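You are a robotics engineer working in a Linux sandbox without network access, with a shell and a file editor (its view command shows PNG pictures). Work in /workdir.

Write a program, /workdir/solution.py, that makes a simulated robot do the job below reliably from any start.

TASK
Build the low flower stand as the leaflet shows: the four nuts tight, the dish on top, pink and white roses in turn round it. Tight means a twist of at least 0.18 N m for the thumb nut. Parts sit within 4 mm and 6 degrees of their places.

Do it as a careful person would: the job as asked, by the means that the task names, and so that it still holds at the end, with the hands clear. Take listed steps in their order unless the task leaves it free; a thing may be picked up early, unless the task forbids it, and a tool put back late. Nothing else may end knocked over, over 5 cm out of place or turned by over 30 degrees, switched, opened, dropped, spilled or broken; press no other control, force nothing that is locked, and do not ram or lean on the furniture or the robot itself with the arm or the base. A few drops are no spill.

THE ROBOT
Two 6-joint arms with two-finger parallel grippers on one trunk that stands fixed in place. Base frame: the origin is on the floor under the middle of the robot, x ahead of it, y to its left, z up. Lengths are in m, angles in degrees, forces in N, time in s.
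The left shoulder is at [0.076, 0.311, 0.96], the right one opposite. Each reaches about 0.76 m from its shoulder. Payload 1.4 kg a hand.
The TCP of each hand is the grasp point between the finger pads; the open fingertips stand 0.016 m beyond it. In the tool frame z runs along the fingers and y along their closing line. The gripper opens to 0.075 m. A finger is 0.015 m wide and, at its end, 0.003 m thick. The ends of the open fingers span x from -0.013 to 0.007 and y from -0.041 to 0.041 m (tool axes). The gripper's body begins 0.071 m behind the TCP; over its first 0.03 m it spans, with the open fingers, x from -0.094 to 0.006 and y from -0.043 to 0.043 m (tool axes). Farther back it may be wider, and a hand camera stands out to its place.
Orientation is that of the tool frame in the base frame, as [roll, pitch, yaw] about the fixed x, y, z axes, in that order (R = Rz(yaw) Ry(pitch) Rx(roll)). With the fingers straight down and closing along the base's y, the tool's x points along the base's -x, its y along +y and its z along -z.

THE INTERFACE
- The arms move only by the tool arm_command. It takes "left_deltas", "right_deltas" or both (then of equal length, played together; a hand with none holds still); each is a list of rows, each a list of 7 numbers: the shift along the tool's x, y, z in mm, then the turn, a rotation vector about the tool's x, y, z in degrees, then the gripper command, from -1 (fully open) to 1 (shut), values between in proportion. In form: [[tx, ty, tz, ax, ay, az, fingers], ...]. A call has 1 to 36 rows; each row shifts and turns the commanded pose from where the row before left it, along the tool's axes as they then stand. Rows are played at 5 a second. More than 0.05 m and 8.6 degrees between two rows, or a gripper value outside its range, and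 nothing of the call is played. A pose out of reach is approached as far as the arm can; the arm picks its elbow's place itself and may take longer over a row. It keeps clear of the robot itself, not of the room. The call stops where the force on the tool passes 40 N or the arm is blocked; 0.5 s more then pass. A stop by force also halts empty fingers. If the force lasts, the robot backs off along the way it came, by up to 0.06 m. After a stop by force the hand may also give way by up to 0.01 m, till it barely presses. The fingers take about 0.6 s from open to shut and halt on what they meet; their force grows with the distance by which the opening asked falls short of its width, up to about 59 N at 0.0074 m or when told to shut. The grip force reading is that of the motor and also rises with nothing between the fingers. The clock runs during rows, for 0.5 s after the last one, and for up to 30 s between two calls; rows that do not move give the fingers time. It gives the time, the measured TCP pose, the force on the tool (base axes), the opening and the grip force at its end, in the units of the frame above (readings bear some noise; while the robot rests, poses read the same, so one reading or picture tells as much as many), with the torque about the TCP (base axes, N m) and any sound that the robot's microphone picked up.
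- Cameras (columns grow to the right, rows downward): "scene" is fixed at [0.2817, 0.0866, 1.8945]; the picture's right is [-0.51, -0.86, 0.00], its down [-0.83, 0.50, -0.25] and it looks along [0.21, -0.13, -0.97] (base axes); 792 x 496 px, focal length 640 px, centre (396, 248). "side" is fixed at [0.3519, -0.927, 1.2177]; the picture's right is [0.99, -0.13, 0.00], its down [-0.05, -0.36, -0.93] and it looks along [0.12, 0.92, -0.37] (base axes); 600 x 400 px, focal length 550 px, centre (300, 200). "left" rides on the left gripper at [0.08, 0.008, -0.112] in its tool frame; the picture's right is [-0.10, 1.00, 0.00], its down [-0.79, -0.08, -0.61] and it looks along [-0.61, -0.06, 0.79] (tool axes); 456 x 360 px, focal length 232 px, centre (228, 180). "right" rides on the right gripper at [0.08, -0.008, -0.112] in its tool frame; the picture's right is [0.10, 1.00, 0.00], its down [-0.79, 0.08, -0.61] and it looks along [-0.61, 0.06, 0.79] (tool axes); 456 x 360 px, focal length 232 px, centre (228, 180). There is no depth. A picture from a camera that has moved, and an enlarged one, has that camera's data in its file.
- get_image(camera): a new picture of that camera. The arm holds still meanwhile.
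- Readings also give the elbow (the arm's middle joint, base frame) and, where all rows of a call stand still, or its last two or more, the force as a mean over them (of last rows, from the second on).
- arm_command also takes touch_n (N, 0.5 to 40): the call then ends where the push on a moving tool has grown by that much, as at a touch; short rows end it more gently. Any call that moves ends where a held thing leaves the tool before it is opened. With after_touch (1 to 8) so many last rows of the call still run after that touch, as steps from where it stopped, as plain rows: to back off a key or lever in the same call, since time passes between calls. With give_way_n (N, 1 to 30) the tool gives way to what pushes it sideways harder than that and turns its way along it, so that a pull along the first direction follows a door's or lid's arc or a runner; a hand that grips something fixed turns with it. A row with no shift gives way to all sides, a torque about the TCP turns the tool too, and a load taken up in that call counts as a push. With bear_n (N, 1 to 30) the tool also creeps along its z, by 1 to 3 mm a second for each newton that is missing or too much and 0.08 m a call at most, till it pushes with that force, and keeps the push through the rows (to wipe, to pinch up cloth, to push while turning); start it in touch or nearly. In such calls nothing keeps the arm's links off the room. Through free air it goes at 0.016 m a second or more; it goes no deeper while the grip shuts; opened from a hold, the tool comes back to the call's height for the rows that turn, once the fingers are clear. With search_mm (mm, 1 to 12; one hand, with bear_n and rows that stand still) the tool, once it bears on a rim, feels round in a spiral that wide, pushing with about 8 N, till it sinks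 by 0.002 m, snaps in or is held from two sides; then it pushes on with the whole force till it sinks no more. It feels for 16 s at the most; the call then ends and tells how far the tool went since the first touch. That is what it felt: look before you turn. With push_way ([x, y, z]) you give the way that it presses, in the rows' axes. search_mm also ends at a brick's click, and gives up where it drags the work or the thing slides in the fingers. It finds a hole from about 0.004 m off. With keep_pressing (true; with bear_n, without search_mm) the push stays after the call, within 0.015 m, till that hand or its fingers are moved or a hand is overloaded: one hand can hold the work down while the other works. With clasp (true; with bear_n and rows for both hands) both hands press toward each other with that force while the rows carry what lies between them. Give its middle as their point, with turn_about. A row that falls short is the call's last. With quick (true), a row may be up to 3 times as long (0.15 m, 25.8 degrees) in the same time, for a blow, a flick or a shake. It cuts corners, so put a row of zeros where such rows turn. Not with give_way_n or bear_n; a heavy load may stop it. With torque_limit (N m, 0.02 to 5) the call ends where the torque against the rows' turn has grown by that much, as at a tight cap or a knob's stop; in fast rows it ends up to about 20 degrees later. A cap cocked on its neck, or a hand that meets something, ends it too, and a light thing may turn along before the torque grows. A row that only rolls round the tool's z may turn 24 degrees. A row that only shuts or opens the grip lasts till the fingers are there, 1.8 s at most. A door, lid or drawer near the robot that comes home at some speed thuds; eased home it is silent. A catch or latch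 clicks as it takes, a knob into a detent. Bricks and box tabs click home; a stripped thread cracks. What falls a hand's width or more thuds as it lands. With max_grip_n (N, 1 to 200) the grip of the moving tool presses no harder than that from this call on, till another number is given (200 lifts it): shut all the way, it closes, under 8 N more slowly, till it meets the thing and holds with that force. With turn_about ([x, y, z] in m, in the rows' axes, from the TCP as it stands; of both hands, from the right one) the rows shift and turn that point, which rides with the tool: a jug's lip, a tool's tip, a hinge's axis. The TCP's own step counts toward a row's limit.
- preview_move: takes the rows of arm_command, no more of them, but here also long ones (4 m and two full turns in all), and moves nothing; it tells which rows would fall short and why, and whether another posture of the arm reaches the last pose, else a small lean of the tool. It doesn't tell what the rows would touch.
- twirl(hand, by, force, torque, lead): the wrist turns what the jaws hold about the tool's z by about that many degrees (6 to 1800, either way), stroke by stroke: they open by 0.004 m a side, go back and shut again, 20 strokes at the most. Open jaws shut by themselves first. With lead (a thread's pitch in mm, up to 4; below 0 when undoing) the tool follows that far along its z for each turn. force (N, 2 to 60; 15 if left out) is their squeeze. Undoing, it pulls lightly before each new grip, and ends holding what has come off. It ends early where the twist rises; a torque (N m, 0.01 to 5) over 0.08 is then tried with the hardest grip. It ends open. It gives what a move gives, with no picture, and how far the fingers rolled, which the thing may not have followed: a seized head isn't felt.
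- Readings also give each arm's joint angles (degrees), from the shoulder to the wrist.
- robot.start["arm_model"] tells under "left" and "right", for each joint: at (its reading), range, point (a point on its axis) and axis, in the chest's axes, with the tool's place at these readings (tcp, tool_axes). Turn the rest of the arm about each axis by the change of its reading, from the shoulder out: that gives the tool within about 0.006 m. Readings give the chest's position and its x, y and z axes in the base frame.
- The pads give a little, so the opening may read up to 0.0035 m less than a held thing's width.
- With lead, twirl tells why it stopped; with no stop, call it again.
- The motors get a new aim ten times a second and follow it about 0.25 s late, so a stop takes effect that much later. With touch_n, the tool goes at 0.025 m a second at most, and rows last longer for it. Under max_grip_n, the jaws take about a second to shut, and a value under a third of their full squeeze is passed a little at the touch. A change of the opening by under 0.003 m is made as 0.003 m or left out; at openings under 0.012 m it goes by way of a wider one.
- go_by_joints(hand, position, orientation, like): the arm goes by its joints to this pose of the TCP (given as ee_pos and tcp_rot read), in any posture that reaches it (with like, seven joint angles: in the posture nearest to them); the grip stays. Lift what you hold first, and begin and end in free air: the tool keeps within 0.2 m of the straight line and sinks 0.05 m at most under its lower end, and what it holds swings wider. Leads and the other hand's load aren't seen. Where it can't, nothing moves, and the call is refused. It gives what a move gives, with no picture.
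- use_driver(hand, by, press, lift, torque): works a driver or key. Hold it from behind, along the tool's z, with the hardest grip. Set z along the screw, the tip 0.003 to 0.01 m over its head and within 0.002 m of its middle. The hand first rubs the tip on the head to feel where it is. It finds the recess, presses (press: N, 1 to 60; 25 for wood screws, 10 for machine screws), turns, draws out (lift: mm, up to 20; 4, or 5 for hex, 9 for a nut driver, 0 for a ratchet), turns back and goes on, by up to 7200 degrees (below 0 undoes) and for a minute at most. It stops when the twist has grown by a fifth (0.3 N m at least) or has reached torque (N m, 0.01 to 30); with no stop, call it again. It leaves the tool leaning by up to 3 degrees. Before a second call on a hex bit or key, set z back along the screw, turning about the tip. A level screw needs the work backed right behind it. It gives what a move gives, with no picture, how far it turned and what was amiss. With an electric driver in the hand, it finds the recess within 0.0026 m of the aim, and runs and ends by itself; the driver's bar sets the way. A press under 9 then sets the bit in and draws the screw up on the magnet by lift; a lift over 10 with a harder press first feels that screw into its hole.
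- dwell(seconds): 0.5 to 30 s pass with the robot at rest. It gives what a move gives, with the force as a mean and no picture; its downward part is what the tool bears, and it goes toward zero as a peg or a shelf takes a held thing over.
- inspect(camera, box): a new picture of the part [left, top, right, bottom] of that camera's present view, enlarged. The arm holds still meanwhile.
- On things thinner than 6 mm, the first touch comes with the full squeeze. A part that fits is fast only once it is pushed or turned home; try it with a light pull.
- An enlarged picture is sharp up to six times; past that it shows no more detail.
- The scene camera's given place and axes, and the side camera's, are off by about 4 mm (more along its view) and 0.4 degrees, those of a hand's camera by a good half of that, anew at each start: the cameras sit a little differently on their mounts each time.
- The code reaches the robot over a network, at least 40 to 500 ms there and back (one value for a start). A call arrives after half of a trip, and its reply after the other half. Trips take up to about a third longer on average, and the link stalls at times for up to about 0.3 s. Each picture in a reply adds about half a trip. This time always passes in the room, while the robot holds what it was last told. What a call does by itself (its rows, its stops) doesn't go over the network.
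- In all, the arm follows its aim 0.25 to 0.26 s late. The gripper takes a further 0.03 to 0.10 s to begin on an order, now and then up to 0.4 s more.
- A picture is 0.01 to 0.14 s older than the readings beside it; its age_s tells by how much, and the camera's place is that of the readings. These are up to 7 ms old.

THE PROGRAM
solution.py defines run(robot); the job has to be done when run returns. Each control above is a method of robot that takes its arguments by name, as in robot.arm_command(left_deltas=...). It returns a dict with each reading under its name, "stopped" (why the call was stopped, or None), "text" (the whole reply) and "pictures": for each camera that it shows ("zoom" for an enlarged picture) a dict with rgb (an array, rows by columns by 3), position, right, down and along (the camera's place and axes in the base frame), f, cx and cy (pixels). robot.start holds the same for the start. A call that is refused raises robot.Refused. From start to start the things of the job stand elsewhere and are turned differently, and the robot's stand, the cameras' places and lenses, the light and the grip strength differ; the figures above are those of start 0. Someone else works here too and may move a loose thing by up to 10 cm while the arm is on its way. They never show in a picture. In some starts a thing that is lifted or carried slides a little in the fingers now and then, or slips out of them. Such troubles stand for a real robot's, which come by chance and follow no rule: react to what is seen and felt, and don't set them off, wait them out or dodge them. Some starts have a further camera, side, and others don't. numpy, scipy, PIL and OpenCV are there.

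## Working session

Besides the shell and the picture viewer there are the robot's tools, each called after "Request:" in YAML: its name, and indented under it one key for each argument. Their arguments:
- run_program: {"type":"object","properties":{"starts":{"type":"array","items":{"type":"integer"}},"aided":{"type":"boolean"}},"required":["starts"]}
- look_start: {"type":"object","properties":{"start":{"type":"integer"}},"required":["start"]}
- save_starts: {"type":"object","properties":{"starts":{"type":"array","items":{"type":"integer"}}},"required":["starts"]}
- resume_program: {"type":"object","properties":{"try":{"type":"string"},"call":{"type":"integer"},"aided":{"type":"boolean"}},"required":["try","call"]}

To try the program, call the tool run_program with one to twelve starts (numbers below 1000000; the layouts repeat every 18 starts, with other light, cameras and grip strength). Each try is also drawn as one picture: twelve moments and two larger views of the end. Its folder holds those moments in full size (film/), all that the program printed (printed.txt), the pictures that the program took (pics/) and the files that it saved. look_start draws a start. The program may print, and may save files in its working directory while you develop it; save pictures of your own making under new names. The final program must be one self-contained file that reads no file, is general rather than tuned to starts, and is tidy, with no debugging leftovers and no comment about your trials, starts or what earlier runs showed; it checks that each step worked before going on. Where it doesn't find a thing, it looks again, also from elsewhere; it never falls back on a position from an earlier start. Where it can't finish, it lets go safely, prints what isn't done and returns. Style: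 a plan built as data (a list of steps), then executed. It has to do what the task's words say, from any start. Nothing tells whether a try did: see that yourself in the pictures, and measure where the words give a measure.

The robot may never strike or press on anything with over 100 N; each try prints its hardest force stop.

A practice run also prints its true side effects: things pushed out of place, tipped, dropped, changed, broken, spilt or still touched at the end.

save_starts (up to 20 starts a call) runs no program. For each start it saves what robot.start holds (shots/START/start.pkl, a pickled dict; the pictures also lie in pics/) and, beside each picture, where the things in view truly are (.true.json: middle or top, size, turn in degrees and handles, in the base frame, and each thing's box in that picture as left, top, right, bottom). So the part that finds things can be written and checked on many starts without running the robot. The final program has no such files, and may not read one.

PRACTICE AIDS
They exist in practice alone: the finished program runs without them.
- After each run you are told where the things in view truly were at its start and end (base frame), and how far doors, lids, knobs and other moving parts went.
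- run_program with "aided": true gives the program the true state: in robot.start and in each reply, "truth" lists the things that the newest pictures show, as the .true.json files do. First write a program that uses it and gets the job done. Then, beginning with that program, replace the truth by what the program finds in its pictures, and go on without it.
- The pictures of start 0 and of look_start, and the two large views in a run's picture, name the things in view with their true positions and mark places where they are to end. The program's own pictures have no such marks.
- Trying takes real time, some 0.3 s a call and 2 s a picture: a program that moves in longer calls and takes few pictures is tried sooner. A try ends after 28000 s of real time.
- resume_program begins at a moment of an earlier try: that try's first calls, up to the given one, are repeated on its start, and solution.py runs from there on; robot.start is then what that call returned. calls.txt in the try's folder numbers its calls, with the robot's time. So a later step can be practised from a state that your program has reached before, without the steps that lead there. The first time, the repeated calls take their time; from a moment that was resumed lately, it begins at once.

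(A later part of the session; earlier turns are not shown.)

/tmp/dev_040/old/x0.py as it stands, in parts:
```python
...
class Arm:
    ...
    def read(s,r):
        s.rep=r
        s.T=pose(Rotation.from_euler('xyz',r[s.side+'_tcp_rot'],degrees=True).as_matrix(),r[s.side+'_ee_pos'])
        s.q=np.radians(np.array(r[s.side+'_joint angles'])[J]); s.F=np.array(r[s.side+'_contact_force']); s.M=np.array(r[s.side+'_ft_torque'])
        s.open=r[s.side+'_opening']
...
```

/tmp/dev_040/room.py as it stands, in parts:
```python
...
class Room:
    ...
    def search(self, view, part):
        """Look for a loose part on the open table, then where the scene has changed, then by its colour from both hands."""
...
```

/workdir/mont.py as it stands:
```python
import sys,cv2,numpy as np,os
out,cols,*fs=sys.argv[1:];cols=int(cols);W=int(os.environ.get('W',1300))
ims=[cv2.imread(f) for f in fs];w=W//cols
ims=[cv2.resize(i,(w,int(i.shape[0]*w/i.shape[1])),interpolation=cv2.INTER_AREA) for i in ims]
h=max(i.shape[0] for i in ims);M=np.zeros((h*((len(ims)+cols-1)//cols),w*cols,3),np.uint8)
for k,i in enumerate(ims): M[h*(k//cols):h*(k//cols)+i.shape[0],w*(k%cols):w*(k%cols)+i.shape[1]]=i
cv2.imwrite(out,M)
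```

```bash
cd /workdir && ls runs/041_start71/ | grep -v -E "^(lk|d0|d1|d2|ck)" ; ls runs/041_start71/film; grep -E "DROP|TRUTH|TROUBLE|SEARCH|identify|peak|closer" runs/041_start71/log.txt | head -60 | cut -c1-200; cat /tmp/v1.py; cat /tmp/dn.py
```

```text
calls.txt
film
film.png
log.txt
pics
printed.txt
solution.py
00_0s.png
01_69s.png
02_175s.png
03_275s.png
04_490s.png
05_676s.png
06_812s.png
07_1008s.png
08_1222s.png
09_1358s.png
10_1487s.png
11_1528s.png
[32 69]   closer rose rack 242 266 [ 0.03  0.01 -0.   -0.   -0.    0.01]
[81 186]   closer rose rack 242 266 [-0. -0. -0. -0. -0.  0.]
[123 285]   closer rose rack 242 266 [ 0.  0. -0. -0. -0. -0.]
[168 391]   closer rose rack 242 266 [-0. -0. -0. -0. -0.  0.]
[211 490]   closer rose rack 242 266 [ 0.  0. -0. -0. -0.  0.]
[226 521] DROP plate 15 21 [0.5553, 0.0481, 1.0317]
[228 524] TRUTH [[0.756, -0.001, 0.751]]
[228 524] TROUBLE the plate has slipped out of the fingers 
[235 537]   closer rose rack 242 266 [-0.  0. -0. -0. -0.  0.]
[240 537]   peak (340, 163) 44.5
[241 537]   identify (340, 163) 0.0 [(0.59, 0), (0.46, 34), (0.46, 28), (0.45, 29), (0.45, 28)]
[241 537] SEARCH plate scene [0.   0.59] (array([ 0.76, -0.01,  0.74]), 0)
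[241 537]   peak (341, 163) 44.0
[242 537]   identify (341, 163) 0.0 [(0.59, 0), (0.47, 36), (0.47, 28), (0.46, 29), (0.46, 34)]
[242 537]   peak (183, 256) 38.3
[243 537]   identify (183, 256) 0.0 [(0.1, 31), (0.08, 34), (0.06, 21), (0.06, 29), (0.04, 19)]
[243 537] SEARCH plate scene [0.   0.59 0.1 ] (array([ 0.76, -0.01,  0.74]), 0)
[247 578]   peak (286, 127) 4.9
[248 578]   identify (286, 127) 0.02 [(0.38, 32), (0.36, 18), (0.34, 13), (0.33, 11), (0.31, 32)]
[248 578] SEARCH plate left [0.   0.38] (array([0.66, 0.04, 0.82]), 32)
[254 606]   peak (189, 112) 4.7
[255 606]   identify (189, 112) 0.05 [(0.54, 32), (0.38, 13), (0.36, 20), (0.36, 31), (0.34, 21)]
[255 606] SEARCH plate right [0.   0.54] (array([ 0.48, -0.06,  0.84]), 32)
[261 637]   peak (144, 168) 19.4
[262 637]   identify (144, 168) 0.0 [(0.54, 34), (0.48, 34), (0.46, 33), (0.46, 0), (0.4, 11)]
[262 637] SEARCH plate left [0.   0.54] (array([ 0.76, -0.  ,  0.8 ]), 34)
[268 659]   peak (190, 172) 14.7
[269 659]   identify (190, 172) 0.0 [(0.47, 35), (0.43, 0), (0.41, 13), (0.39, 14), (0.38, 33)]
[269 659] SEARCH plate right [0.   0.47] (array([0.76, 0.04, 0.79]), 35)
[269 659] TROUBLE a plate is nowhere to be seen 
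[275 676]   closer rose rack 242 266 [ 0.  0. -0. -0. -0.  0.]
[280 676]   peak (340, 163) 44.5
[281 676]   identify (340, 163) 0.0 [(0.59, 0), (0.47, 28), (0.47, 34), (0.46, 29), (0.46, 28)]
[281 676] SEARCH plate scene [0.   0.59] (array([ 0.76, -0.01,  0.74]), 0)
[281 676]   peak (341, 163) 44.0
[282 676]   identify (341, 163) 0.0 [(0.59, 0), (0.48, 34), (0.46, 20), (0.46, 28), (0.46, 28)]
[282 676]   peak (183, 256) 38.3
[283 676]   identify (183, 256) 0.0 [(0.1, 31), (0.09, 35), (0.06, 31), (0.06, 38), (0.06, 19)]
[283 676] SEARCH plate scene [0.   0.59 0.1 ] (array([ 0.76, -0.01,  0.74]), 0)
[287 716]   peak (287, 128) 5.0
[288 716]   identify (287, 128) 0.02 [(0.45, 11), (0.43, 31), (0.39, 14), (0.34, 32), (0.34, 31)]
[288 716] SEARCH plate left [0.   0.45] (array([0.63, 0.08, 0.78]), 11)
[294 743]   peak (184, 119) 5.3
[295 743]   identify (184, 119) 0.058 [(0.6, 27), (0.51, 21), (0.45, 32), (0.39, 13), (0.37, 19)]
[295 743] SEARCH plate right [0.  0.6] (array([ 0.48, -0.06,  0.86]), 27)
[301 774]   peak (144, 168) 19.3
[302 774]   identify (144, 168) 0.0 [(0.5, 33), (0.44, 0), (0.39, 11), (0.33, 19), (0.32, 15)]
[302 774] SEARCH plate left [0.  0.5] (array([ 0.74, -0.  ,  0.8 ]), 33)
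[308 796]   peak (189, 171) 15.0
[309 796]   identify (189, 171) 0.0 [(0.51, 0), (0.4, 31), (0.39, 33), (0.33, 10), (0.32, 26)]
[309 796] SEARCH plate right [0.   0.51] (array([0.76, 0.  , 0.74]), 0)
[309 796] TROUBLE a plate is nowhere to be seen 
[315 812]   closer rose rack 242 266 [-0. -0. -0. -0. -0. -0.]
[320 812]   peak (340, 163) 44.5
[321 812]   identify (340, 163) 0.0 [(0.59, 0), (0.48, 34), (0.47, 36), (0.47, 28), (0.45, 29)]
[321 812] SEARCH plate scene [0.   0.59] (array([ 0.76, -0.01,  0.74]), 0)
[321 812]   peak (341, 163) 44.0
[322 812]   identify (341, 163) 0.0 [(0.59, 0), (0.47, 28), (0.47, 36), (0.46, 28), (0.46, 34)]
[322 812]   peak (183, 256) 38.3
[323 812]   identify (183, 256) 0.0 [(0.09, 31), (0.05, 20), (0.04, 29), (0.03, 32)]
exec(open('/workdir/dev/off.py').read())
os.makedirs('/tmp/o2',exist_ok=True);os.chdir('/tmp/o2');[os.remove(f) for f in glob.glob('d*.jpg')]
_seek=seek
def seek(view,mover,*a,**k):
    T=mover.T;r=_seek(view,mover,*a,**k)
    if mover.name in RESTS: LOG('    seek',view.camera.name,mover.name,r,twist_to(T,mover.T)/U)
    return r
for x in sys.argv[1:]:
    run,cs=x.split(':')
    for c in map(int,cs.split(',')):
        name,a,k=untape(run,c);LOG(run,c);t=time.time()
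        getattr(Room,name)(*a,**k)
print(open('log.txt').read())
import sys,re
# list picture numbers with the call at which they were made
d=sys.argv[1];lo,hi=int(sys.argv[2]),int(sys.argv[3])
import glob
n=0;out=[]
for l in open(d+'/log.txt'):
    m=re.match(r'\[(\d+) \d+\] (.*)',l)
    if not m: continue
    c,t=int(m[1]),m[2]
    hit=t.startswith(('look [','fingers','survey','SWUNG')) or (t.startswith('  identify') and not t.rstrip().endswith('[]'))
    if t.startswith('slide '):
        hit=float(t.split()[2])>4
    if hit:
        n+=1
        if lo<=c<=hi: print(c,glob.glob(d+'/d%03d_*'%n),t[:90])
```

```bash
cd /workdir && cat dev/vis.py
```

```text
# ---------------------------------------------------------------- shapes

CORNERS = [(1, 1), (-1, 1), (-1, -1), (1, -1)]
FACETS = unit(np.array([way for way in itertools.product((-1.0, 0.0, 1.0), repeat=3) if any(way)]))


class Shape:
    """Edges that a camera can see, and convex lumps that hide edges and stand in the way."""

    def __init__(self):
        self.lines, self.rings, self.skins, self.lumps, self.hulls = [], [], [], [], []

    def lump(self, corners):
        corners = np.asarray(corners, float)
        planes = np.unique(ConvexHull(corners).equations.round(7), axis=0)
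        middle = (corners.min(0) + corners.max(0)) / 2
        self.lumps.append((planes, middle, norm(corners - middle).max()))
        self.hulls.append(corners[ConvexHull(corners).simplices])
        return self

    def ball(self, middle, radius):
        self.lumps.append((np.column_stack([FACETS, -FACETS @ middle - radius]), middle, 1.15 * radius))
        return self

    def square(self, x, y, z, half_x, half_y):
        corners = [np.array([x + a * half_x, y + b * half_y, z]) for a, b in CORNERS]
        self.lines += [(corners[i - 1], corners[i]) for i in range(4)]
        return corners

    def box(self, x, y, half_x, half_y, low, high):
        below, above = (self.square(x, y, z, half_x, half_y) for z in (low, high))
        self.lines += list(zip(below, above))
        return self.lump(below + above)

    def ring(self, x, y, z, radius):
        self.rings.append((np.array([x, y, z]), radius))
        return self

    def lathe(self, profile, x=0.0, y=0.0, outline=True):
        """A convex solid of revolution; the profile lists (radius, height) from below."""
        if outline:
            self.skins += [(np.array([x, y, 0.0]), a, b) for a, b in zip(profile, profile[1:])]
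        angles = np.arange(16) * math.pi / 8
        return self.lump([(x + r * math.cos(a), y + r * math.sin(a), z) for r, z in profile for a in angles])

    def edges(self, eye, step):
        """Points on the edges as seen from eye, about step apart, and their directions."""
        points, ways = [np.zeros((0, 3))], [np.zeros((0, 3))]

        def spread(length, least=2):
            n = int(np.clip(round(length / step), least, 48))
            return (np.arange(n) + 0.5) / n

        for a, b in self.lines:
            s = 0.1 + 0.8 * spread(math.dist(a, b))
            points.append(a + s[:, None] * (b - a))
            ways.append(np.tile(b - a, (len(s), 1)))
        for middle, radius in self.rings:
            s = 2 * math.pi * spread(2 * math.pi * radius, 10)
            points.append(middle + radius * np.stack([np.cos(s), np.sin(s), 0 * s], 1))
            ways.append(np.stack([-np.sin(s), np.cos(s), 0 * s], 1))
        for middle, (r0, z0), (r1, z1) in self.skins:
            e = eye - middle
            cosine = (r0 + (r1 - r0) * (e[2] - z0) / (z1 - z0)) / max(math.hypot(e[0], e[1]), 1e-6)
            if abs(cosine) < 1:
                s = spread(math.hypot(r1 - r0, z1 - z0), 1)
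                for sign in (1, -1):
                    out = heading(math.atan2(e[1], e[0]) + sign * math.acos(cosine))
                    a, b = middle + r0 * out + z0 * UP, middle + r1 * out + z1 * UP
                    points.append(a + s[:, None] * (b - a))
                    ways.append(np.tile(b - a, (len(s), 1)))
        return np.vstack(points), unit(np.vstack(ways))

    def bounds(self):
        """A ball round all the lumps."""
        corners = np.array([middle + sign * radius for _, middle, radius in self.lumps for sign in (1, -1)])
        centre = (corners.min(0) + corners.max(0)) / 2
        return centre, max(math.dist(middle, centre) + radius for _, middle, radius in self.lumps)

    def surface(self):
        """Points all over the lumps, the closer together the smaller the lump."""
        points = []
        for triangles, (_, _, radius) in zip(self.hulls, self.lumps):
            step = np.clip(radius / 4, 5 * MM, 11 * MM)
            spread = [triangles.reshape(-1, 3)]
            for triangle in triangles:
                n = int(norm(triangle - np.roll(triangle, 1, 0)).max() / step) + 1
                spread.append(np.array([(i, j, n - i - j) for i in range(n + 1) for j in range(n + 1 - i)]) @ triangle / n)
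            spread = np.vstack(spread)
            points.append(spread[np.unique(np.round(spread / step), axis=0, return_index=True)[1]])
        return np.vstack(points)

    def size(self):
        """How far the shape reaches from its middle."""
        return norm(self.surface - (self.surface.min(0) + self.surface.max(0)) / 2).max()

    def rested(self, R, p):
        """The pose with these axes in which the shape has its middle over p, and its lowest point level with p."""
        points = self.surface @ R.T
        return pose(R, p - np.append((points.min(0) + points.max(0))[:2] / 2, points[:, 2].min()))

    def hides(self, points, eye, margin=-0.15 * MM):
        hidden = np.zeros(len(points), bool)
        rays = eye - points
        lengths = (rays * rays).sum(1)
        for planes, middle, radius in self.lumps:
            along = np.clip(((middle - points) * rays).sum(1) / lengths, 0, 1)
            near = np.flatnonzero(~hidden & (norm(points + along[:, None] * rays - middle) < radius + abs(margin)))
            if len(near):
                height = points[near] @ planes[:, :3].T + planes[:, 3] - margin
                rate = rays[near] @ planes[:, :3].T
                t = -height / np.where(np.abs(rate) < 1e-12, 1e-12, rate)
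                enter = np.where(rate < 0, t, 0).max(1)
                leave = np.where(rate >= 0, t, 1).min(1)
                hidden[near] = np.maximum(enter, 0) < np.minimum(leave, 1)
        return hidden

    def clearance(self, points, beyond):
        """A lower bound of each point's distance from the lumps; a rough one past beyond."""
        gap = np.full(len(points), 1.0)
        for planes, middle, radius in self.lumps:
            rough = norm(points - middle) - radius
            near = rough < beyond
            if near.any():
                rough[near] = np.maximum(rough[near], (points[near] @ planes[:, :3].T + planes[:, 3]).max(1))
            gap = np.minimum(gap, rough)
        return gap


class Body:
    """A shape at a pose. With a holder it rides on that body."""

    tint, lost = None, False

    def __init__(self, name, shape, T, holder=None, margin=-0.15 * MM):
        self.name, self.shape, self.holder, self.margin = name, shape, holder, margin
        self.T = T

    @property
    def T(self):
        return self.seat if self.holder is None else self.holder.T @ self.seat

    @T.setter
    def T(self, T):
        self.seat = T if self.holder is None else inv(self.holder.T) @ T

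    @property
    def p(self):
        return self.T[:3, 3]

    def ride(self, holder):
        T, self.holder = self.T, holder
        self.T = T

    def lineage(self):
        return [self] + (self.holder.lineage() if self.holder else [])


# ---------------------------------------------------------------- pictures

PAD = 120


def camera_pose(picture):
    u, _, v = np.linalg.svd(np.column_stack([picture["right"], picture["down"], picture["along"]]))
    return pose(u @ v, picture["position"])


class View:
    """One picture. Its camera is a Body, shared by all pictures taken from that very place."""

    def __init__(self, picture, camera, screens=()):
        self.rgb = np.asarray(picture["rgb"], np.float32)
        self.smooth = cv2.GaussianBlur(self.rgb, (0, 0), 0.7)
        self.f, self.centre = picture["f"], np.array([picture["cx"], picture["cy"]]) - 0.5
        self.size = np.array(self.rgb.shape[1::-1])
        self.camera, self.screens, self.maps = camera, list(screens), None

    def project(self, points):
        c = apply(inv(self.camera.T), points)
        return self.centre + self.f * c[..., :2] / np.maximum(c[..., 2:], 1e-3)

    def pixels(self, length, point):
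        """How many pixels a length at that point spans."""
        return length * self.f / norm(point - self.camera.p)

    def ray(self, pixel):
        flat = (np.asarray(pixel, float) - self.centre) / self.f
        return np.concatenate([flat, np.ones_like(flat[..., :1])], -1) @ self.camera.T[:3, :3].T

    def on_level(self, pixel, z):
        ray = self.ray(pixel)
        return self.camera.p + ray * (z - self.camera.p[2]) / ray[..., 2:]

    def colours(self, pixels):
        pixels = np.asarray(pixels, np.float32)
        grid = pixels.reshape(pixels.shape[0], -1, 2)
        found = cv2.remap(self.smooth, grid[..., 0], grid[..., 1], cv2.INTER_CUBIC, borderMode=cv2.BORDER_REPLICATE)
        return found.reshape(*pixels.shape[:-1], 3)

    def hue(self, points):
        """The usual colour at these points, without its brightness."""
        return unit(np.median(self.colours(self.project(points)), axis=0))

    def shows(self, points, bodies, border=4):
        pixels = self.project(points)
        seen = np.all((pixels > border) & (pixels < self.size - 1 - border), 1)
        seen &= (points - self.camera.p) @ self.camera.T[:3, 2] > 0.02
        for body in itertools.chain(bodies, self.screens):
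            if seen.any():
                back = inv(body.T)
                seen[seen] = ~body.shape.hides(apply(back, points[seen]), apply(back, self.camera.p), body.margin)
        return seen

    def outline(self, body, bodies, spacing=6.0):
        """The visible edge points of a body and their directions, in the body's frame."""
        eye = apply(inv(body.T), self.camera.p)
        points, ways = body.shape.edges(eye, spacing * max(norm(eye), 0.1) / self.f)
        keep = norm(np.cross(ways, unit(points - eye))) > 0.15
        keep[keep] = self.shows(apply(body.T, points[keep]), bodies)
        return points[keep], ways[keep]

    def trace(self, body, points, ways):
        """Pixels and edge normals of such points, and how a shift of each point moves its edge."""
        R = self.camera.T[:3, :3]
        world = apply(body.T, points)
        c = (world - self.camera.p) @ R
        flat = c[:, :2] / c[:, 2:]
        d = ways @ body.T[:3, :3].T @ R
        along = unit(d[:, :2] - flat * d[:, 2:])
        normals = along[:, ::-1] * [1, -1]
        slope = np.column_stack([normals, -(normals * flat).sum(1)]) * (self.f / c[:, 2:]) @ R.T
        return self.centre + self.f * flat, normals, world, slope

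    def find_edges(self, pixels, normals, reach):
        """For each pixel, how far along its normal the likeliest edge lies, and how sure that is."""
        offsets = np.arange(-int(2 * reach) - 3, int(2 * reach) + 4) * 1.0
        sideways = np.array([-1.5, 0, 1.5])[None, None, :, None] * (normals[:, ::-1] * [1, -1])[:, None, None]
        profile = self.colours(pixels[:, None, None] + offsets[None, :, None, None] * normals[:, None, None]
                               + sideways).mean(2)
        steep = norm(profile[:, 2:] - profile[:, :-2]) / 2
        before, here, after = steep[:, :-2], steep[:, 1:-1], steep[:, 2:]
        where = offsets[2:-2] + 0.5 * (before - after) / np.minimum(before - 2 * here + after, -1e-6)
        sure = here ** 2 / (here ** 2 + 6.0 ** 2) * ((here >= before) & (here > after) & (here > 2.5))
        best = np.argmax(sure * np.exp(-0.5 * (where / reach) ** 2) * (1 + here / 100), 1)
        rows = np.arange(len(pixels))
        return np.where(sure[rows, best] > 0, where[rows, best], 99.0), sure[rows, best]

    def edge_maps(self):
        """For twelve directions, how much each pixel looks like an edge with that normal."""
        if self.maps is None:
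            dx, dy = (cv2.Sobel(self.smooth, cv2.CV_32F, *d, scale=1 / 8) for d in ((1, 0), (0, 1)))
            xx, xy, yy = (dx * dx).sum(2), (dx * dy).sum(2), (dy * dy).sum(2)
            self.maps = []
            for k in range(12):
                c, s = math.cos(k * math.pi / 12), math.sin(k * math.pi / 12)
                power = np.maximum(c * c * xx + 2 * c * s * xy + s * s * yy, 0)
                fits = power / (power + 8.0 ** 2) * (power / (xx + yy + 1e-3)) ** 3
                fits = cv2.GaussianBlur(fits, (0, 0), 0.8) - 0.7 * cv2.GaussianBlur(fits, (0, 0), 4.0)
                self.maps.append(np.pad(fits, PAD))
        return self.maps

    def best_shift(self, pixels, normals, reach):
        """The shift of up to reach pixels that lays these edges best on the picture's, and its score."""
        reach = int(min(reach, PAD - 20))
        maps = self.edge_maps()
        bins = np.round(np.arctan2(normals[:, 1], normals[:, 0]) * 12 / math.pi).astype(int) % 12
        score = np.zeros((2 * reach + 1, 2 * reach + 1), np.float32)
        corners = np.clip(np.round(pixels), -19, self.size + 18).astype(int) + PAD - reach
        for k, (x, y) in zip(bins, corners):
            score += maps[k][y:y + 2 * reach + 1, x:x + 2 * reach + 1]
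        y, x = np.mgrid[-reach:reach + 1, -reach:reach + 1]
        score *= 1 - 0.15 * (x ** 2 + y ** 2) / reach ** 2
        best = np.unravel_index(np.argmax(score), score.shape)
        return np.array([x[best], y[best]], float), float(score[best])


def doubt(shift, turn, height=None, lean=None):
    """The covariance of a pose in base axes, from standard deviations in mm and degrees."""
    height, lean = shift if height is None else height, turn if lean is None else lean
    return np.diag([shift * MM, shift * MM, height * MM, lean * DEG, lean * DEG, turn * DEG]) ** 2


def fit(views, targets, bodies, free, reaches=(4, 3, 2, 1.5, 1.2, 1.0), first=None):
    """Move the free bodies till the targets' edges lie on those in the views.

    free maps each to the doubt of its first seat. Returns, for each view and target, how many
    edge points are in sight and how many of them were found.
    """
    slots = {body: slice(6 * i, 6 * i + 6) for i, body in enumerate(free)}
    first = first or {body: body.seat for body in free}
    trust = block_diag(*[np.linalg.inv(covariance) for covariance in free.values()])
    for turn, reach in enumerate(reaches):
        if turn % 2 == 0:
            outlines = {(v, b): v.outline(b, bodies) for v in views for b in targets}
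        matches = []
        for (view, body), (points, ways) in outlines.items():
            if len(points):
                pixels, normals, _, _ = view.trace(body, points, ways)
                offsets, sure = view.find_edges(pixels, normals, reach)
                matches.append((view, body, points, ways, pixels + offsets[:, None] * normals, sure))
        for _ in range(2):
            H = trust.copy()
            g = trust @ np.concatenate([twist_to(body.T, body.T @ inv(body.seat) @ first[body]) for body in free])
            counts = {}
            for view, body, points, ways, found, sure in matches:
                pixels, normals, world, slope = view.trace(body, points, ways)
                error = ((found - pixels) * normals).sum(1)
                weight = sure / (1 + (error / (0.5 * reach)) ** 2) ** 2 / 0.7 ** 2
                A = np.zeros((len(points), len(trust)))
                for movers, sign in ((body.lineage(), 1), (view.camera.lineage(), -1)):
                    for mover in filter(slots.get, movers):
                        A[:, slots[mover]] += sign * np.hstack([slope, np.cross(world - mover.p, slope)])
                H += A.T @ (A * weight[:, None])
                g += A.T @ (weight * error)
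                counts[view, body] = (len(points), int(((np.abs(error) < 1.0) & (sure > 0.2)).sum()))
            step = np.linalg.solve(H, g)
            for body, slot in slots.items():
                body.T = nudged(body.T, step[slot])
    covariance = np.linalg.inv(H)
    for body, slot in slots.items():
        body.doubt = covariance[slot, slot]
    return counts


def seek(view, mover, covariance, targets, bodies, reach, guesses=None, tries=1):
    """Move one body till the targets lie on their edges, which may be up to reach pixels from a guess."""
    first, centre, found = mover.seat, mover.p, []
    outlines = [(b, *view.outline(b, bodies, 5.0)) for b in targets]
    if sum(len(points) for _, points, _ in outlines) < 8:
        return 0, 0
    for mover.T in guesses or [mover.T]:
        traces = [view.trace(*outline) for outline in outlines]
        pixels, normals, world = (np.vstack([t[i] for t in traces]) for i in range(3))
        shift, score = view.best_shift(pixels, normals, reach)
        point, sign = world.mean(0), -1 if mover in view.camera.lineage() else 1
        slopes = (view.project(point + MM * np.eye(3)) - view.project(point)).T / MM
        A = sign * np.hstack([slopes, np.cross(point - centre, slopes)])
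        found.append((score, nudged(mover.T, covariance @ A.T @ np.linalg.solve(A @ covariance @ A.T + np.eye(2), shift))))
    results = []
    for _, mover.T in sorted(found, key=lambda f: -f[0])[:tries]:
        counts = fit([view], targets, bodies, {mover: covariance}, (3, 2.5, 2, 1.5, 1.2, 1), {mover: first})
        results.append((tally(counts), mover.seat, mover.doubt))
    count, mover.seat, mover.doubt = max(results, key=lambda r: r[0][1])
    return count


def tally(counts, view=None, body=None):
    """Edge points in sight and edge points found, of one view or body or of all."""
    rows = [n for (v, b), n in counts.items() if view in (None, v) and body in (None, b)]
    return sum(n[0] for n in rows), sum(n[1] for n in rows)
```

```bash
cd /workdir && cat dev/parts.py dev/find.py dev/geo.py
```

```text
# ---------------------------------------------------------------- the kit, in mm

def turned_part(profile, shape=None, outline=True):
    return (shape or Shape()).lathe(np.array(profile) * MM, outline=outline)


def block(half_x, half_y, height):
    return Shape().box(0, 0, half_x * MM, half_y * MM, 0, height * MM)


TABLE = 0.74
SOCKETS = [np.array([a * 66, b * 66, 0]) * MM for a, b in CORNERS]
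HOLES = [58 * MM * heading((22.5 + 45 * k) * DEG) for k in range(8)]
POST_SLOTS = [np.array([x, 0, 8]) * MM for x in (-81, -27, 27, 81)]
ROSE_SLOTS = [np.array([x, y, 8]) * MM for x in (-90, -30, 30, 90) for y in (-30, 30)]
SOCKET_TOP, SOCKET_FLOOR, SHOULDER, STUD_TIP = 40 * MM, 4 * MM, 170 * MM, 184 * MM
PLATE_TOP, BOSS_TOP, FOAM, STEM_DEPTH = 3 * MM, 23 * MM, 58 * MM, 26 * MM
THREAD, PITCH = 6 * MM, 1 * MM
# N m as the motors read it: the 0.18 that is asked for, and a margin for their friction that one reading or two need
TIGHT, FAIRLY_TIGHT = 0.33, 0.25


def base_shape():
    shape = block(82.5, 82.5, 20)
    for x, y, _ in SOCKETS:
        shape.box(x, y, 11 * MM, 11 * MM, 20 * MM, SOCKET_TOP).square(x, y, SOCKET_TOP, 6.15 * MM, 6.15 * MM)
    return shape


def plate_shape():
    shape = turned_part([(18, 3), (18, 18.5), (14.7, 23)], block(80, 80, 3))
    shape.ring(0, 0, PLATE_TOP, 18 * MM).ring(0, 0, BOSS_TOP, 14.7 * MM)
    for x, y, _ in SOCKETS:
        shape.ring(x, y, PLATE_TOP, 3.75 * MM)
    return shape


def dish_shape():
    shape = Shape()
    for profile in ([(33.8, 0), (33.8, 21)], [(33.8, 21), (66, 26), (70.5, 33), (79.1, 58)], [(12, 58), (12, 80.7)],
                    [(14.8, 80.7), (17.8, 88.5)]):
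        turned_part(profile, shape)
    turned_part([(17.8, 88.5), (20, 95), (10, 104)], shape, outline=False)
    for radius, z in ((18.5, 0), (33.8, 0), (33.8, 21), (66, 26), (79.2, 58.7), (75.7, 58.7), (12, 58), (14.8, 80.7)):
        shape.ring(0, 0, z * MM, radius * MM)
    for x, y, _ in HOLES:
        shape.ring(x, y, FOAM, 4 * MM)
    return shape


def rose_shape():
    shape = turned_part([(14.6, 36.6), (16.3, 43)], turned_part([(3.3, 0.5), (3.3, 36.6)]))
    turned_part([(16.3, 43), (19, 49), (10, 57)], shape, outline=False)
    return shape.ring(0, 0, 0, 2.7 * MM).ring(0, 0, 36.6 * MM, 14.6 * MM)


def nut_shape():
    shape = turned_part([(12.4, 0), (12.4, 13.3), (10.9, 16.8), (6.4, 20.6), (2, 22)])
    return shape.ring(0, 0, 0, 12.4 * MM).ring(0, 0, 13.3 * MM, 12.4 * MM)


def post_shape():
    shape = Shape().box(0, 0, 6 * MM, 6 * MM, 1 * MM, SHOULDER)
    shape.square(0, 0, 0, 5 * MM, 5 * MM)
    shape.lines += [(np.array([6 * a, 6 * b, 0]) * MM, np.array([6 * a, 6 * b, 18]) * MM) for a, b in CORNERS]
    return turned_part([(2.9, 170), (2.9, 180), (0.8, 184)], shape)


def leaflet_shape():
    shape = Shape()
    left, right = (np.array([(0, y, 0), (102, y, 280), (204, y, 0)]) * MM for y in (207, -207))
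    shape.lines += [(left[0], right[0]), (left[0], left[1]), (right[0], right[1]), (left[1], right[1])]
    return shape.lump(np.vstack([left, right]))


SHAPES = {"base": base_shape(), "plate": plate_shape(), "dish": dish_shape(), "rose": rose_shape(), "nut": nut_shape(),
          "post": post_shape(), "post rack": block(110, 30, 41), "rose rack": block(115.5, 52.7, 28),
          "leaflet": leaflet_shape()}
# The leans (degrees) at which a loose part comes to rest, first the one at which it is set down.
RESTS = {"post": (90, 0, 80), "plate": (0, 10, 20, 32), "nut": (0, 90), "dish": (0, 18, 39, 147), "rose": (66, 0, 180)}

TRUNK = Body("trunk", Shape().box(0, 0, 0.176, 0.44, 0.5, 0.868).box(0.06, 0.305, 0.054, 0.054, 0.86, 1.02)
             .box(0.06, -0.305, 0.054, 0.054, 0.86, 1.02), np.eye(4))


@functools.lru_cache(maxsize=None)
def gripper_shape(opening):
    """The fingers, their carriers and the housing in the tool frame, at an opening in whole mm."""
    shape = Shape()
    for side in (1, -1):
        def corners(*rows):
            return [np.array([x, side * (opening / 2 + y), z]) * MM for x, y, z in rows]
        tip = corners((6.2, 0, 15), (-5.7, 0, 15), (6.2, 2.9, 15), (-5.7, 2.9, 15))
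        knee = corners((-27.5, 0, -14), (5.9, 7.8, -11.4), (6, 0, -14), (-27.5, 5, -14))
        root = corners((5.8, 26, -54.5), (6, 0, -55), (-80, 0, -55), (-80, 22, -55))
        shape.lump(tip + knee).lump(knee + root)
        shape.lines += [(tip[0], tip[1]), (tip[1], knee[0]), (tip[2], knee[1]), (knee[1], root[0]), (tip[0], tip[2])]
    for half, near, far in ((max(opening / 2 + 28, 45), -55, -71), (45, -71, -101)):
        shape.lump(np.array(list(itertools.product((-94, 7), (-half, half), (near, far)))) * MM)
    return shape


# ---------------------------------------------------------------- spotting things by their colours

GRID = np.stack(np.meshgrid(np.arange(0.05, 1.0, 0.003), np.arange(-0.75, 0.8, 0.003), indexing="ij"), -1)


def ramp(x, low, high):
    return np.clip((x - low) / (high - low), 0, 1)


def tints(rgb):
    """How much each place of a view from above looks like each tint."""
    r, g, b = np.moveaxis(rgb, -1, 0)
    bright = np.maximum((r + g + b) / 3, 1)
    ground = cv2.morphologyEx(cv2.GaussianBlur(bright, (0, 0), 2), cv2.MORPH_OPEN, np.ones((61, 61)))
    light, warm = ramp(bright / ground, 1.3, 1.7), ramp((r - b) / bright, 0.16, 0.34)
    dark = (1 - light) * (1 - warm)
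    return {"dark": dark * ramp(ground, 170, 140), "any": 1 - dark, "gold": 0.4 * (1 - dark) + 0.6 * warm,
            "pale": light * (1 - ramp((r - b) / bright, 0.18, 0.3)), "green": ramp((2 * g - r - b) / bright, 0.35, 0.55),
            "bright": ramp(bright / np.percentile(bright, 25), 1.3, 1.7)}


def oblong(half_x, half_y, n):
    """Points round an oblong, n a side."""
    s = np.linspace(-1, 1, n, endpoint=False)
    one = np.ones(n)
    return np.vstack([np.column_stack(side) for side in ((s, one), (one, -s), (-s, -one), (-one, s))]) * [half_x, half_y]


def circle(radius, n):
    return np.array([radius * heading(2 * math.pi * k / n)[:2] for k in range(n)])


def patch(half_x, half_y, rim):
    inside = np.vstack([oblong(half_x - 7, half_y - 7, 7), oblong(0.6 * half_x, 0.3 * half_y, 2)])
    return inside, oblong(half_x + rim, half_y + rim, 6)


# name: tint, level (mm), angle after which it looks the same (degrees), points of that tint, points on the table
LOOKS = {
    "dish": ("green", 58, 0, np.vstack([circle(68, 16), circle(42, 8)]), circle(90, 20)),
    "plate": ("any", 3, 90, *patch(80, 80, 8)),
    "base": ("pale", 20, 90, np.vstack([oblong(74, 40, 3), oblong(40, 74, 3)]), oblong(92, 92, 6)),
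    "rose rack": ("any", 24, 180, *patch(115, 52, 15)),
    "post rack": ("gold", 32, 180, *patch(112, 31, 12)),
    "leaflet": ("bright", 0, 360, np.array([(12, y) for y in range(-190, 191, 38)]),
                np.array([(-12, y) for y in range(-200, 201, 80)] + [(x, y) for x in range(10, 41, 6) for y in (-245, 245)])),
    "nut": ("gold", 12, 0, np.vstack([circle(7, 8), circle(3, 4)]), circle(20, 12)),
}


def spot(view, name, known, where=True):
    """Scores and poses at which a thing may stand on the table, in what the known bodies leave in sight."""
    tint, level, period, inside, outside = LOOKS[name]
    points = np.dstack([GRID, np.full(GRID.shape[:2], TABLE + level * MM)])
    maps = tints(view.colours(view.project(points)))
    coarse = points[::2, ::2]
    seen = view.shows(coarse.reshape(-1, 3), known).reshape(coarse.shape[:2]).astype(np.uint8)
    seen = cv2.erode(cv2.resize(seen, GRID.shape[1::-1], interpolation=cv2.INTER_NEAREST), np.ones((3, 3))) > 0
    layers = [(np.pad(np.where(seen, maps[t], unseen), 90).astype(np.float32), offsets)
              for t, unseen, offsets in ((tint, 0.2, inside), ("dark", 0.7, outside))]
    yaws = np.arange(-period / 2, period / 2 + 0.1, 4) * DEG
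    scores = np.full((len(yaws), *seen.shape), -1, np.float32)
    for score, yaw in zip(scores, yaws):
        for layer, offsets in layers:
            cells = np.round(offsets @ rot(UP * yaw)[:2, :2].T / 3).astype(int) + 90
            score += sum(layer[i:i + len(score), j:j + score.shape[1]] for i, j in cells) / len(cells)
        score[:] = cv2.GaussianBlur(score, (0, 0), 1.0)
    best, found = np.where(where, scores.max(0), -1), []
    while len(found) < 4 and best.max() > max([0.45] + [score - 0.3 for score, _ in found]):
        i, j = np.unravel_index(np.argmax(best), best.shape)
        found.append((float(best[i, j]), upright((*GRID[i, j], TABLE), yaws[np.argmax(scores[:, i, j])])))
        best[norm(GRID - GRID[i, j]) < 0.8 * np.median(norm(outside)) * MM] = -1
    return found
import collections
import contextlib
import copy
import functools
import itertools
import math

import cv2
import numpy as np
from scipy.linalg import block_diag
from scipy.spatial import ConvexHull, KDTree
from scipy.spatial.transform import Rotation

MM = 0.001
DEG = math.pi / 180
UP = np.array([0.0, 0.0, 1.0])


# ---------------------------------------------------------------- poses

def rot(vector):
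    return cv2.Rodrigues(np.asarray(vector, float))[0]


def rotvec(R):
    sine = np.array([R[2, 1] - R[1, 2], R[0, 2] - R[2, 0], R[1, 0] - R[0, 1]]) / 2
    size, cosine = math.sqrt(sine @ sine), (R[0, 0] + R[1, 1] + R[2, 2] - 1) / 2
    if cosine < -0.9:
        return Rotation.from_matrix(R).as_rotvec()
    return sine * (math.atan2(size, cosine) / size if size > 1e-9 else 1.0)


def pose(R, p):
    T = np.eye(4)
    T[:3, :3], T[:3, 3] = R, p
    return T


def upright(p, yaw=0.0):
    return pose(rot(UP * yaw), p)


def spun(T, degrees):
    return T @ upright((0, 0, 0), degrees * DEG)


def inv(T):
    return pose(T[:3, :3].T, -T[:3, :3].T @ T[:3, 3])


def apply(T, points):
    return np.asarray(points, float) @ T[:3, :3].T + T[:3, 3]


def shifted(T, step):
    return pose(T[:3, :3], T[:3, 3] + step)


def nudged(T, twist):
    """T shifted by twist[:3] and turned about its own origin by twist[3:], in base axes."""
    return pose(rot(twist[3:]) @ T[:3, :3], T[:3, 3] + twist[:3])


def twist_to(A, B):
    return np.concatenate([B[:3, 3] - A[:3, 3], rotvec(B[:3, :3] @ A[:3, :3].T)])


def yaw_of(T):
    return math.atan2(T[1, 0], T[0, 0])


def lean_of(T):
    return math.acos(min(1.0, T[2, 2]))


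def wrap(angle, period=2 * math.pi):
    return (angle + period / 2) % period - period / 2


def norm(v):
    return np.linalg.norm(v, axis=-1)


def unit(v):
    return v / np.maximum(norm(v), 1e-12)[..., None]


def heading(angle):
    return np.array([math.cos(angle), math.sin(angle), 0.0])
```

```bash
cd /workdir && export OMP_NUM_THREADS=1; cat > /tmp/dd.py <<'E'
import sys,glob,os,re
# for each DROP in a run dir: the truth and the following search results
for d in sys.argv[1:]:
    print('==',d)
    L=open(d+'/log.txt').read().split('\n');k=0
    for l in L:
        if 'DROP' in l: k=0
        if re.search('DROP|DONE (?!post|find)|FAILED|RELAY',l) or (k<7 and re.search('SEARCH|TRUTH|TROUBLE|SLOT',l) and (k:=k+1)): print(l[:170])
E
python /tmp/dd.py runs/041_start{66,69,72} ; W=1700 python mont.py /tmp/m.jpg 3 runs/041_start{66,69,71,72,75,68}/film/11_*.png; ls runs/041_start71/pics | head -5; ls runs/041_start71/pics | wc -l
```

```text
== runs/041_start66
[234 464] DROP plate 5 11 [0.6523, 0.3352, 0.8072]
[236 466] TRUTH [[0.642, 0.336, 0.751]]
[236 466] TROUBLE the plate has slipped out of the fingers 
[248 477] SEARCH plate scene [0.   0.87] (array([0.64, 0.34, 0.74]), 0)
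[275 538] DONE the plate 113
[297 596] DROP nut 14 20 [0.4959, 0.1206, 1.0084]
[299 598] TRUTH [[0.399, 0.328, 0.751], [0.462, 0.369, 0.751]]
[299 598] TROUBLE the nut has slipped out of the fingers 
[316 612] SEARCH nut scene [0.   0.3  0.34 0.   0.21 0.   0.  ] (array([0.48, 0.1 , 0.75]), 90)
[317 612] SEARCH nut scene [0. 0.] None
[326 626] SEARCH nut left [0.   0.28 0.26 0.31 0.38 0.37] (array([0.44, 0.08, 0.78]), 0)
[338 646] SEARCH nut right [0.   0.36 0.43 0.34 0.   0.39 0.35] (array([0.45, 0.04, 0.78]), 90)
[350 665] SEARCH nut left [0.   0.4  0.32 0.29 0.34 0.34 0.22] (array([0.45, 0.07, 0.79]), 90)
[746 1249] FAILED nut a
[766 1288] DROP nut 16 22 [0.483, 0.1205, 0.9657]
[768 1290] TRUTH [[0.397, 0.21, 0.752], [0.462, 0.369, 0.751]]
[768 1290] TROUBLE the nut has slipped out of the fingers 
[782 1301] SEARCH nut scene [0.   0.49 0.34 0.26 0.  ] (array([0.39, 0.22, 0.75]), 90)
[784 1301] SEARCH nut scene [0.   0.49 0.  ] (array([0.39, 0.22, 0.75]), 90)
[793 1314] SEARCH nut left [0.   0.27 0.28 0.31 0.32 0.36] (array([0.57, 0.07, 0.77]), 0)
[805 1334] SEARCH nut right [0.   0.42 0.51 0.3  0.36 0.42 0.  ] (array([0.44, 0.04, 0.79]), 90)
[817 1353] SEARCH nut left [0.   0.48 0.44 0.32 0.39 0.25 0.41] (array([0.39, 0.22, 0.75]), 90)
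[857 1445] DONE nut b 194
[875 1488] DROP dish 12 18 [0.5358, -0.0435, 1.0985]
[877 1490] TRUTH [[0.623, -0.208, 0.787]]
[877 1490] TROUBLE the dish has slipped out of the fingers 
[887 1502] SEARCH dish scene [0.   0.77] (array([ 0.64, -0.2 ,  0.83]), 147)
[887 1502] TROUBLE no arm can bring a dish to its place 
[892 1510] TROUBLE no arm can bring a dish to its place 
[897 1514] TROUBLE no arm can bring a dish to its place 
[902 1519] TROUBLE no arm can bring a dish to its place 
[917 1530] FAILED the dish
== runs/041_start69
[252 611] DROP plate 20 26 [0.5323, -0.0027, 1.0111]
[254 613] TRUTH [[0.509, 0.02, 0.84]]
[254 613] TROUBLE the plate has slipped out of the fingers 
[266 627] SEARCH plate scene [0.   0.44] (array([0.52, 0.09, 0.8 ]), 31)
[268 627] SEARCH plate scene [0.   0.72 0.18] (array([ 0.53, -0.  ,  0.79]), 23)
[268 627] TROUBLE no arm can bring a plate to its place 
[276 674] TROUBLE no arm can bring a plate to its place 
[284 687] TROUBLE no arm can bring a plate to its place 
[316 739] FAILED the plate
== runs/041_start72
[239 548] DROP plate 25 31 [0.5347, 0.0164, 1.0148]
[241 550] TRUTH [[0.531, -0.008, 0.826]]
[241 550] TROUBLE the plate has slipped out of the fingers 
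[254 564] SEARCH plate scene [0.   0.33] (array([0.67, 0.02, 0.78]), 31)
[256 564] SEARCH plate scene [0.   0.6  0.09] (array([ 0.52, -0.01,  0.8 ]), 3)
[261 608] SEARCH plate left [0.   0.46] (array([0.61, 0.07, 0.79]), 14)
[268 636] SEARCH plate right [0.   0.48] (array([ 0.55, -0.04,  0.84]), 18)
[275 669] SEARCH plate left [0.   0.41] (array([ 0.66, -0.03,  0.82]), 32)
[484 1455] FAILED the plate
000_left.json
000_left.png
000_right.json
000_right.png
000_scene.json
536
```

View /tmp/m.jpg

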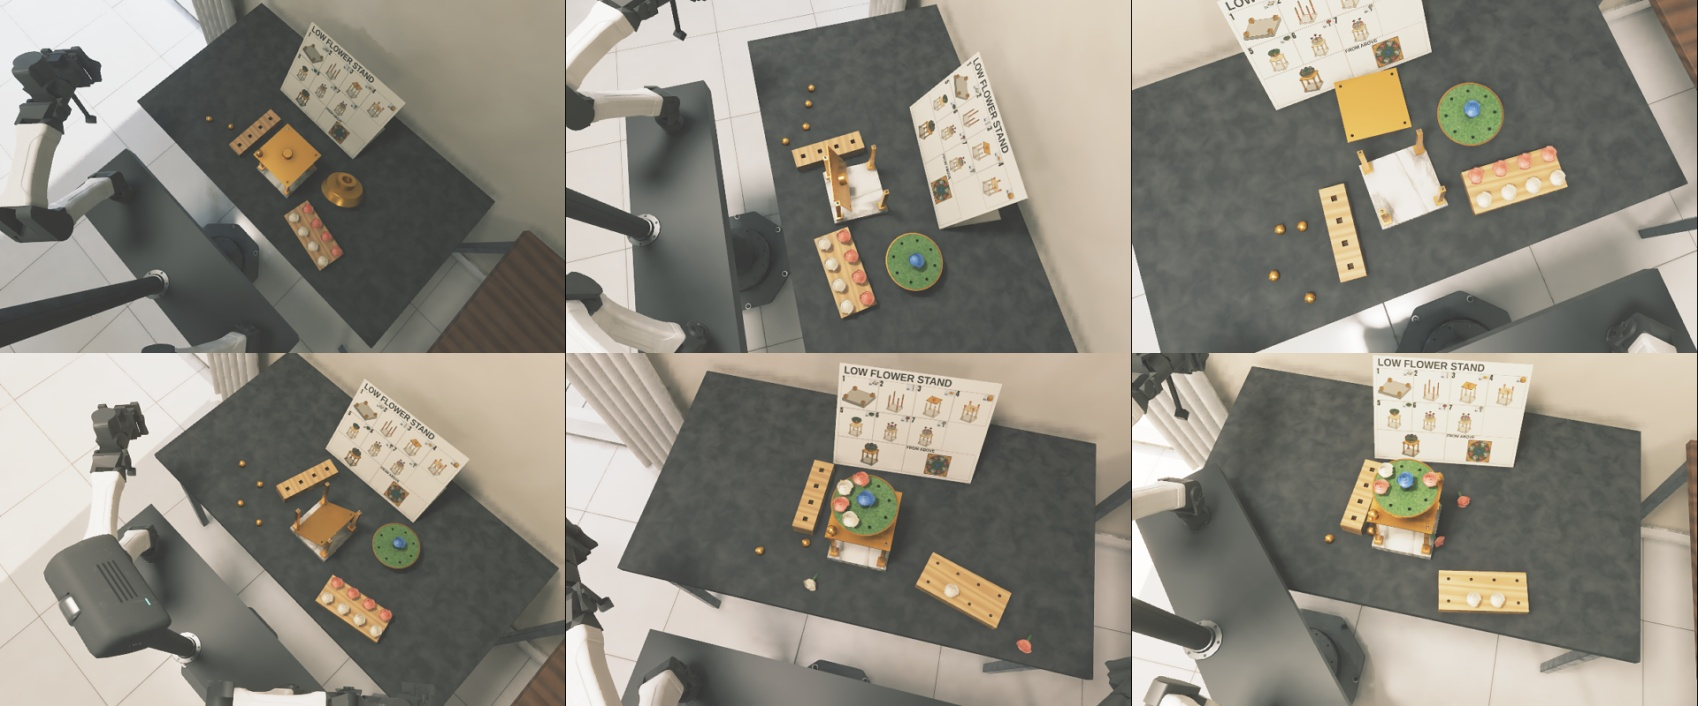

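```bash
cd /workdir && for x in 030_start45 030_start46 030_start47 033_start57 033_start60 039_start66 039_start73 039_start75 026_start23; do echo "== $x"; grep -vE "settle|lock|  stand|  hold|closer|peak|identify|look \[" runs/$x/log.txt | grep -B4 -A3 -E "slipped|SLIP" | grep -E "lifted|shut|route|slipped|SEARCH|hover|sunk|watch|SLIP|!!" | cut -c1-170; done
```

```text
== 030_start45
[357 619] shut 0.0241 7.9 [ 0.77 -0.39  1.45 -0.37 -0.29 -0.02]
[358 621] lifted 0.0237 20.0
[359 622] route by search left 2
[360 625]   !! arm_command stopped in row 10 (left hand): the held thing left the tool; the commanded pose is now the measured one {}
[360 625] TROUBLE the nut has slipped out of the fingers 
[363 629] route left 0 0 [22.92 30.  ]
[374 637] SEARCH nut scene [0.67 0.   0.63 0.37 0.32] (array([0.55, 0.28, 0.75]), 86)
== 030_start46
[284 478] shut 0.0245 23.4 [-2.24 -0.12 -1.08  0.12 -0.16 -0.02]
[285 480] lifted 0.0245 24.4
[286 481] route right 0.17 0 [12.35 14.94]
[287 484]   !! arm_command stopped in row 12 (right hand): the held thing left the tool; the commanded pose is now the measured one {'heard': 'thud'}
[287 484] TROUBLE the nut has slipped out of the fingers 
[290 488] route right 0 0 [23.2 30. ]
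[304 500] SEARCH nut scene [0.38 0.5  0.49 0.22 0.22 0.22] (array([0.46, 0.06, 0.93]), 97)
[304 500] route right 0 0 [30. 30.]
[317 532] shut 0.0244 24.0 [ 0.32  0.04 -1.03  0.1   0.02 -0.05]
[318 534] lifted 0.0242 23.5
[319 534] route right 0.23 0 [18.54 14.93]
[320 537]   !! arm_command stopped in row 7 (right hand): the held thing left the tool; the commanded pose is now the measured one {}
[320 537] TROUBLE the nut has slipped out of the fingers 
[323 541] route right 0 0.04 [23.89 30.  ]
[333 553] SEARCH nut scene [0.68 0.42] (array([0.4 , 0.26, 0.74]), 0)
== 030_start47
[329 634] shut 0.024 21.6 [ 1.56 -1.18  1.46 -0.25 -0.1  -0.15]
[330 636] lifted 0.0238 20.3
[331 637] route left 0.04 0.04 [24.6  14.97]
[332 640]   !! arm_command stopped in row 11 (left hand): the held thing left the tool; the commanded pose is now the measured one {}
[332 640] TROUBLE the nut has slipped out of the fingers 
[335 645] route left 0 0 [23.56 30.  ]
[349 654] SEARCH nut scene [0.78 0.   0.36 0.48 0.   0.  ] (array([0.46, 0.35, 0.75]), 86)
[356 654] SEARCH nut scene [0.61 0.   0.43 0.4  0.   0.  ] (array([0.47, 0.35, 0.78]), 86)
== 033_start57
[484 1100] shut 0.0243 10.9 [-1.45 -1.03  0.8  -0.11 -0.43 -0.28]
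[485 1102] lifted 0.0239 22.0
[486 1103] route low left [[0.44, 0.27, 0.78], [0.45, 0.26, 0.82], [0.48, 0.2, 0.82], [0.49, 0.19, 0.87], [0.49, 0.19, 0.95], [0.49, 0.15, 0.97], [0.48, 0.09, 0.96]]
[487 1107]   !! arm_command stopped in row 14 (left hand): the held thing left the tool; the commanded pose is now the measured one {'heard': 'thud'}
[487 1107] TROUBLE the nut has slipped out of the fingers 
[490 1112] route left 0 0 [22.24 30.  ]
[499 1118] SEARCH nut scene [0.   0.49 0.   0.5  0.37] (array([0.29, 0.47, 0.75]), 90)
[501 1118] SEARCH nut scene [0.   0.39 0.  ] (array([0.48, 0.11, 0.75]), 90)
[529 1176] route left 0.12 0.04 [30.   28.65]
[536 1191] shut 0.0277 22.8 [ 1.53  1.24 -0.3  -0.14 -0.06  0.03]
[537 1193]   !! arm_command stopped in row 7 (left hand): the held thing left the tool; the commanded pose is now the measured one {}
[537 1193] TROUBLE the nut has slipped out of the fingers 
[540 1197] route left 0 0 [23.39 30.  ]
[549 1204] SEARCH nut scene [0.   0.71 0.   0.   0.37] (array([0.47, 0.1 , 0.75]), 88)
[551 1212] route right 0.12 0.04 [30.   11.03]
[565 1245] shut 0.022 17.4 [-2.84 -5.64 -9.89 -0.81  1.39  0.02]
[566 1246]   !! arm_command stopped in row 3 (right hand): the held thing left the tool; the commanded pose is now the measured one {}
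[566 1246] TROUBLE the nut has slipped out of the fingers 
[569 1250] route right 0.12 0.04 [11.77 30.  ]
[578 1263] SEARCH nut scene [0.   0.68 0.   0.  ] (array([0.49, 0.1 , 0.75]), 88)
== 033_start60
[709 1543] shut 0.0397 26.0 [-0.58  2.38 -0.44 -0.11 -0.13  0.04]
[710 1545] lifted 0.0397 26.0
[711 1546] route right 0.12 0.04 [25.56 15.99]
[712 1549]   !! arm_command stopped in row 11 (right hand): the held thing left the tool; the commanded pose is now the measured one {'heard': 'thud'}
[712 1549] TROUBLE the dish has slipped out of the fingers 
[715 1553] route right 0 0 [13.48 30.  ]
[721 1559] SEARCH dish scene [0.   0.21 0.14] (array([ 0.68, -0.4 ,  0.74]), 0)
[723 1559] SEARCH dish scene [0.   0.06 0.2 ] (array([ 0.68, -0.4 ,  0.74]), 0)
== 039_start66
[693 1568] shut 0.0397 27.1 [-0.95  1.94  0.81  0.04 -0.08  0.06]
[694 1570] lifted 0.0397 26.2
[695 1571] route right 0.12 0.04 [27.77 16.03]
[696 1573]   !! arm_command stopped in row 4 (right hand): the held thing left the tool; the commanded pose is now the measured one {}
[696 1573] TROUBLE the dish has slipped out of the fingers 
[699 1577] route right 0 0 [11.28 30.  ]
[704 1584] SEARCH dish scene [0.   0.96] (array([ 0.62, -0.23,  0.74]), 0)
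== 039_start73
[1009 2829] route right 0 0 [30. 30.]
[1017 2852] shut 0.0374 7.2 [ 0.34  0.26 -0.1   0.13 -0.31  0.07]
[1018 2854]   !! arm_command stopped in row 8 (right hand): the held thing left the tool; the commanded pose is now the measured one {}
[1018 2854] TROUBLE the rose has slipped out of the fingers 
[1021 2859] route right 0 0 [15.6 30. ]
[1031 2868] SEARCH rose scene [0.   0.39 0.   0.68 0.   0.32 0.45] (array([ 0.52, -0.07,  0.74]), 81)
== 039_start75
[274 588] shut 0.0347 56.5 [ 0.24 -0.33 -1.72 -0.25 -0.07  0.21]
[275 591] lifted 0.0347 57.8
[276 592] route left 0.12 0.04 [18.41 12.  ]
[277 595]   !! arm_command stopped in row 9 (left hand): the held thing left the tool; the commanded pose is now the measured one {'heard': 'thud'}
[277 595] TROUBLE the plate has slipped out of the fingers 
[280 599] route left 0 0 [18.57 30.  ]
[289 605] SEARCH plate scene [0.   0.93] (array([0.61, 0.32, 0.74]), 0)
== 026_start23
[806 1750] route right 0 0 [30.   28.02]
[815 1769] shut 0.0392 51.5 [-0.99 -0.41 -1.19  0.04  0.16  0.18]
[816 1772] route right 0.17 0.04 [30.    2.68]
[817 1776]   !! arm_command stopped in row 14 (right hand): the held thing left the tool; the commanded pose is now the measured one {'heard': 'thud'}
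[817 1776] TROUBLE the dish has slipped out of the fingers
[820 1780] route right 0 0 [15.09 30.  ]
[822 1788] route left 0 0 [26.99 30.  ]
```

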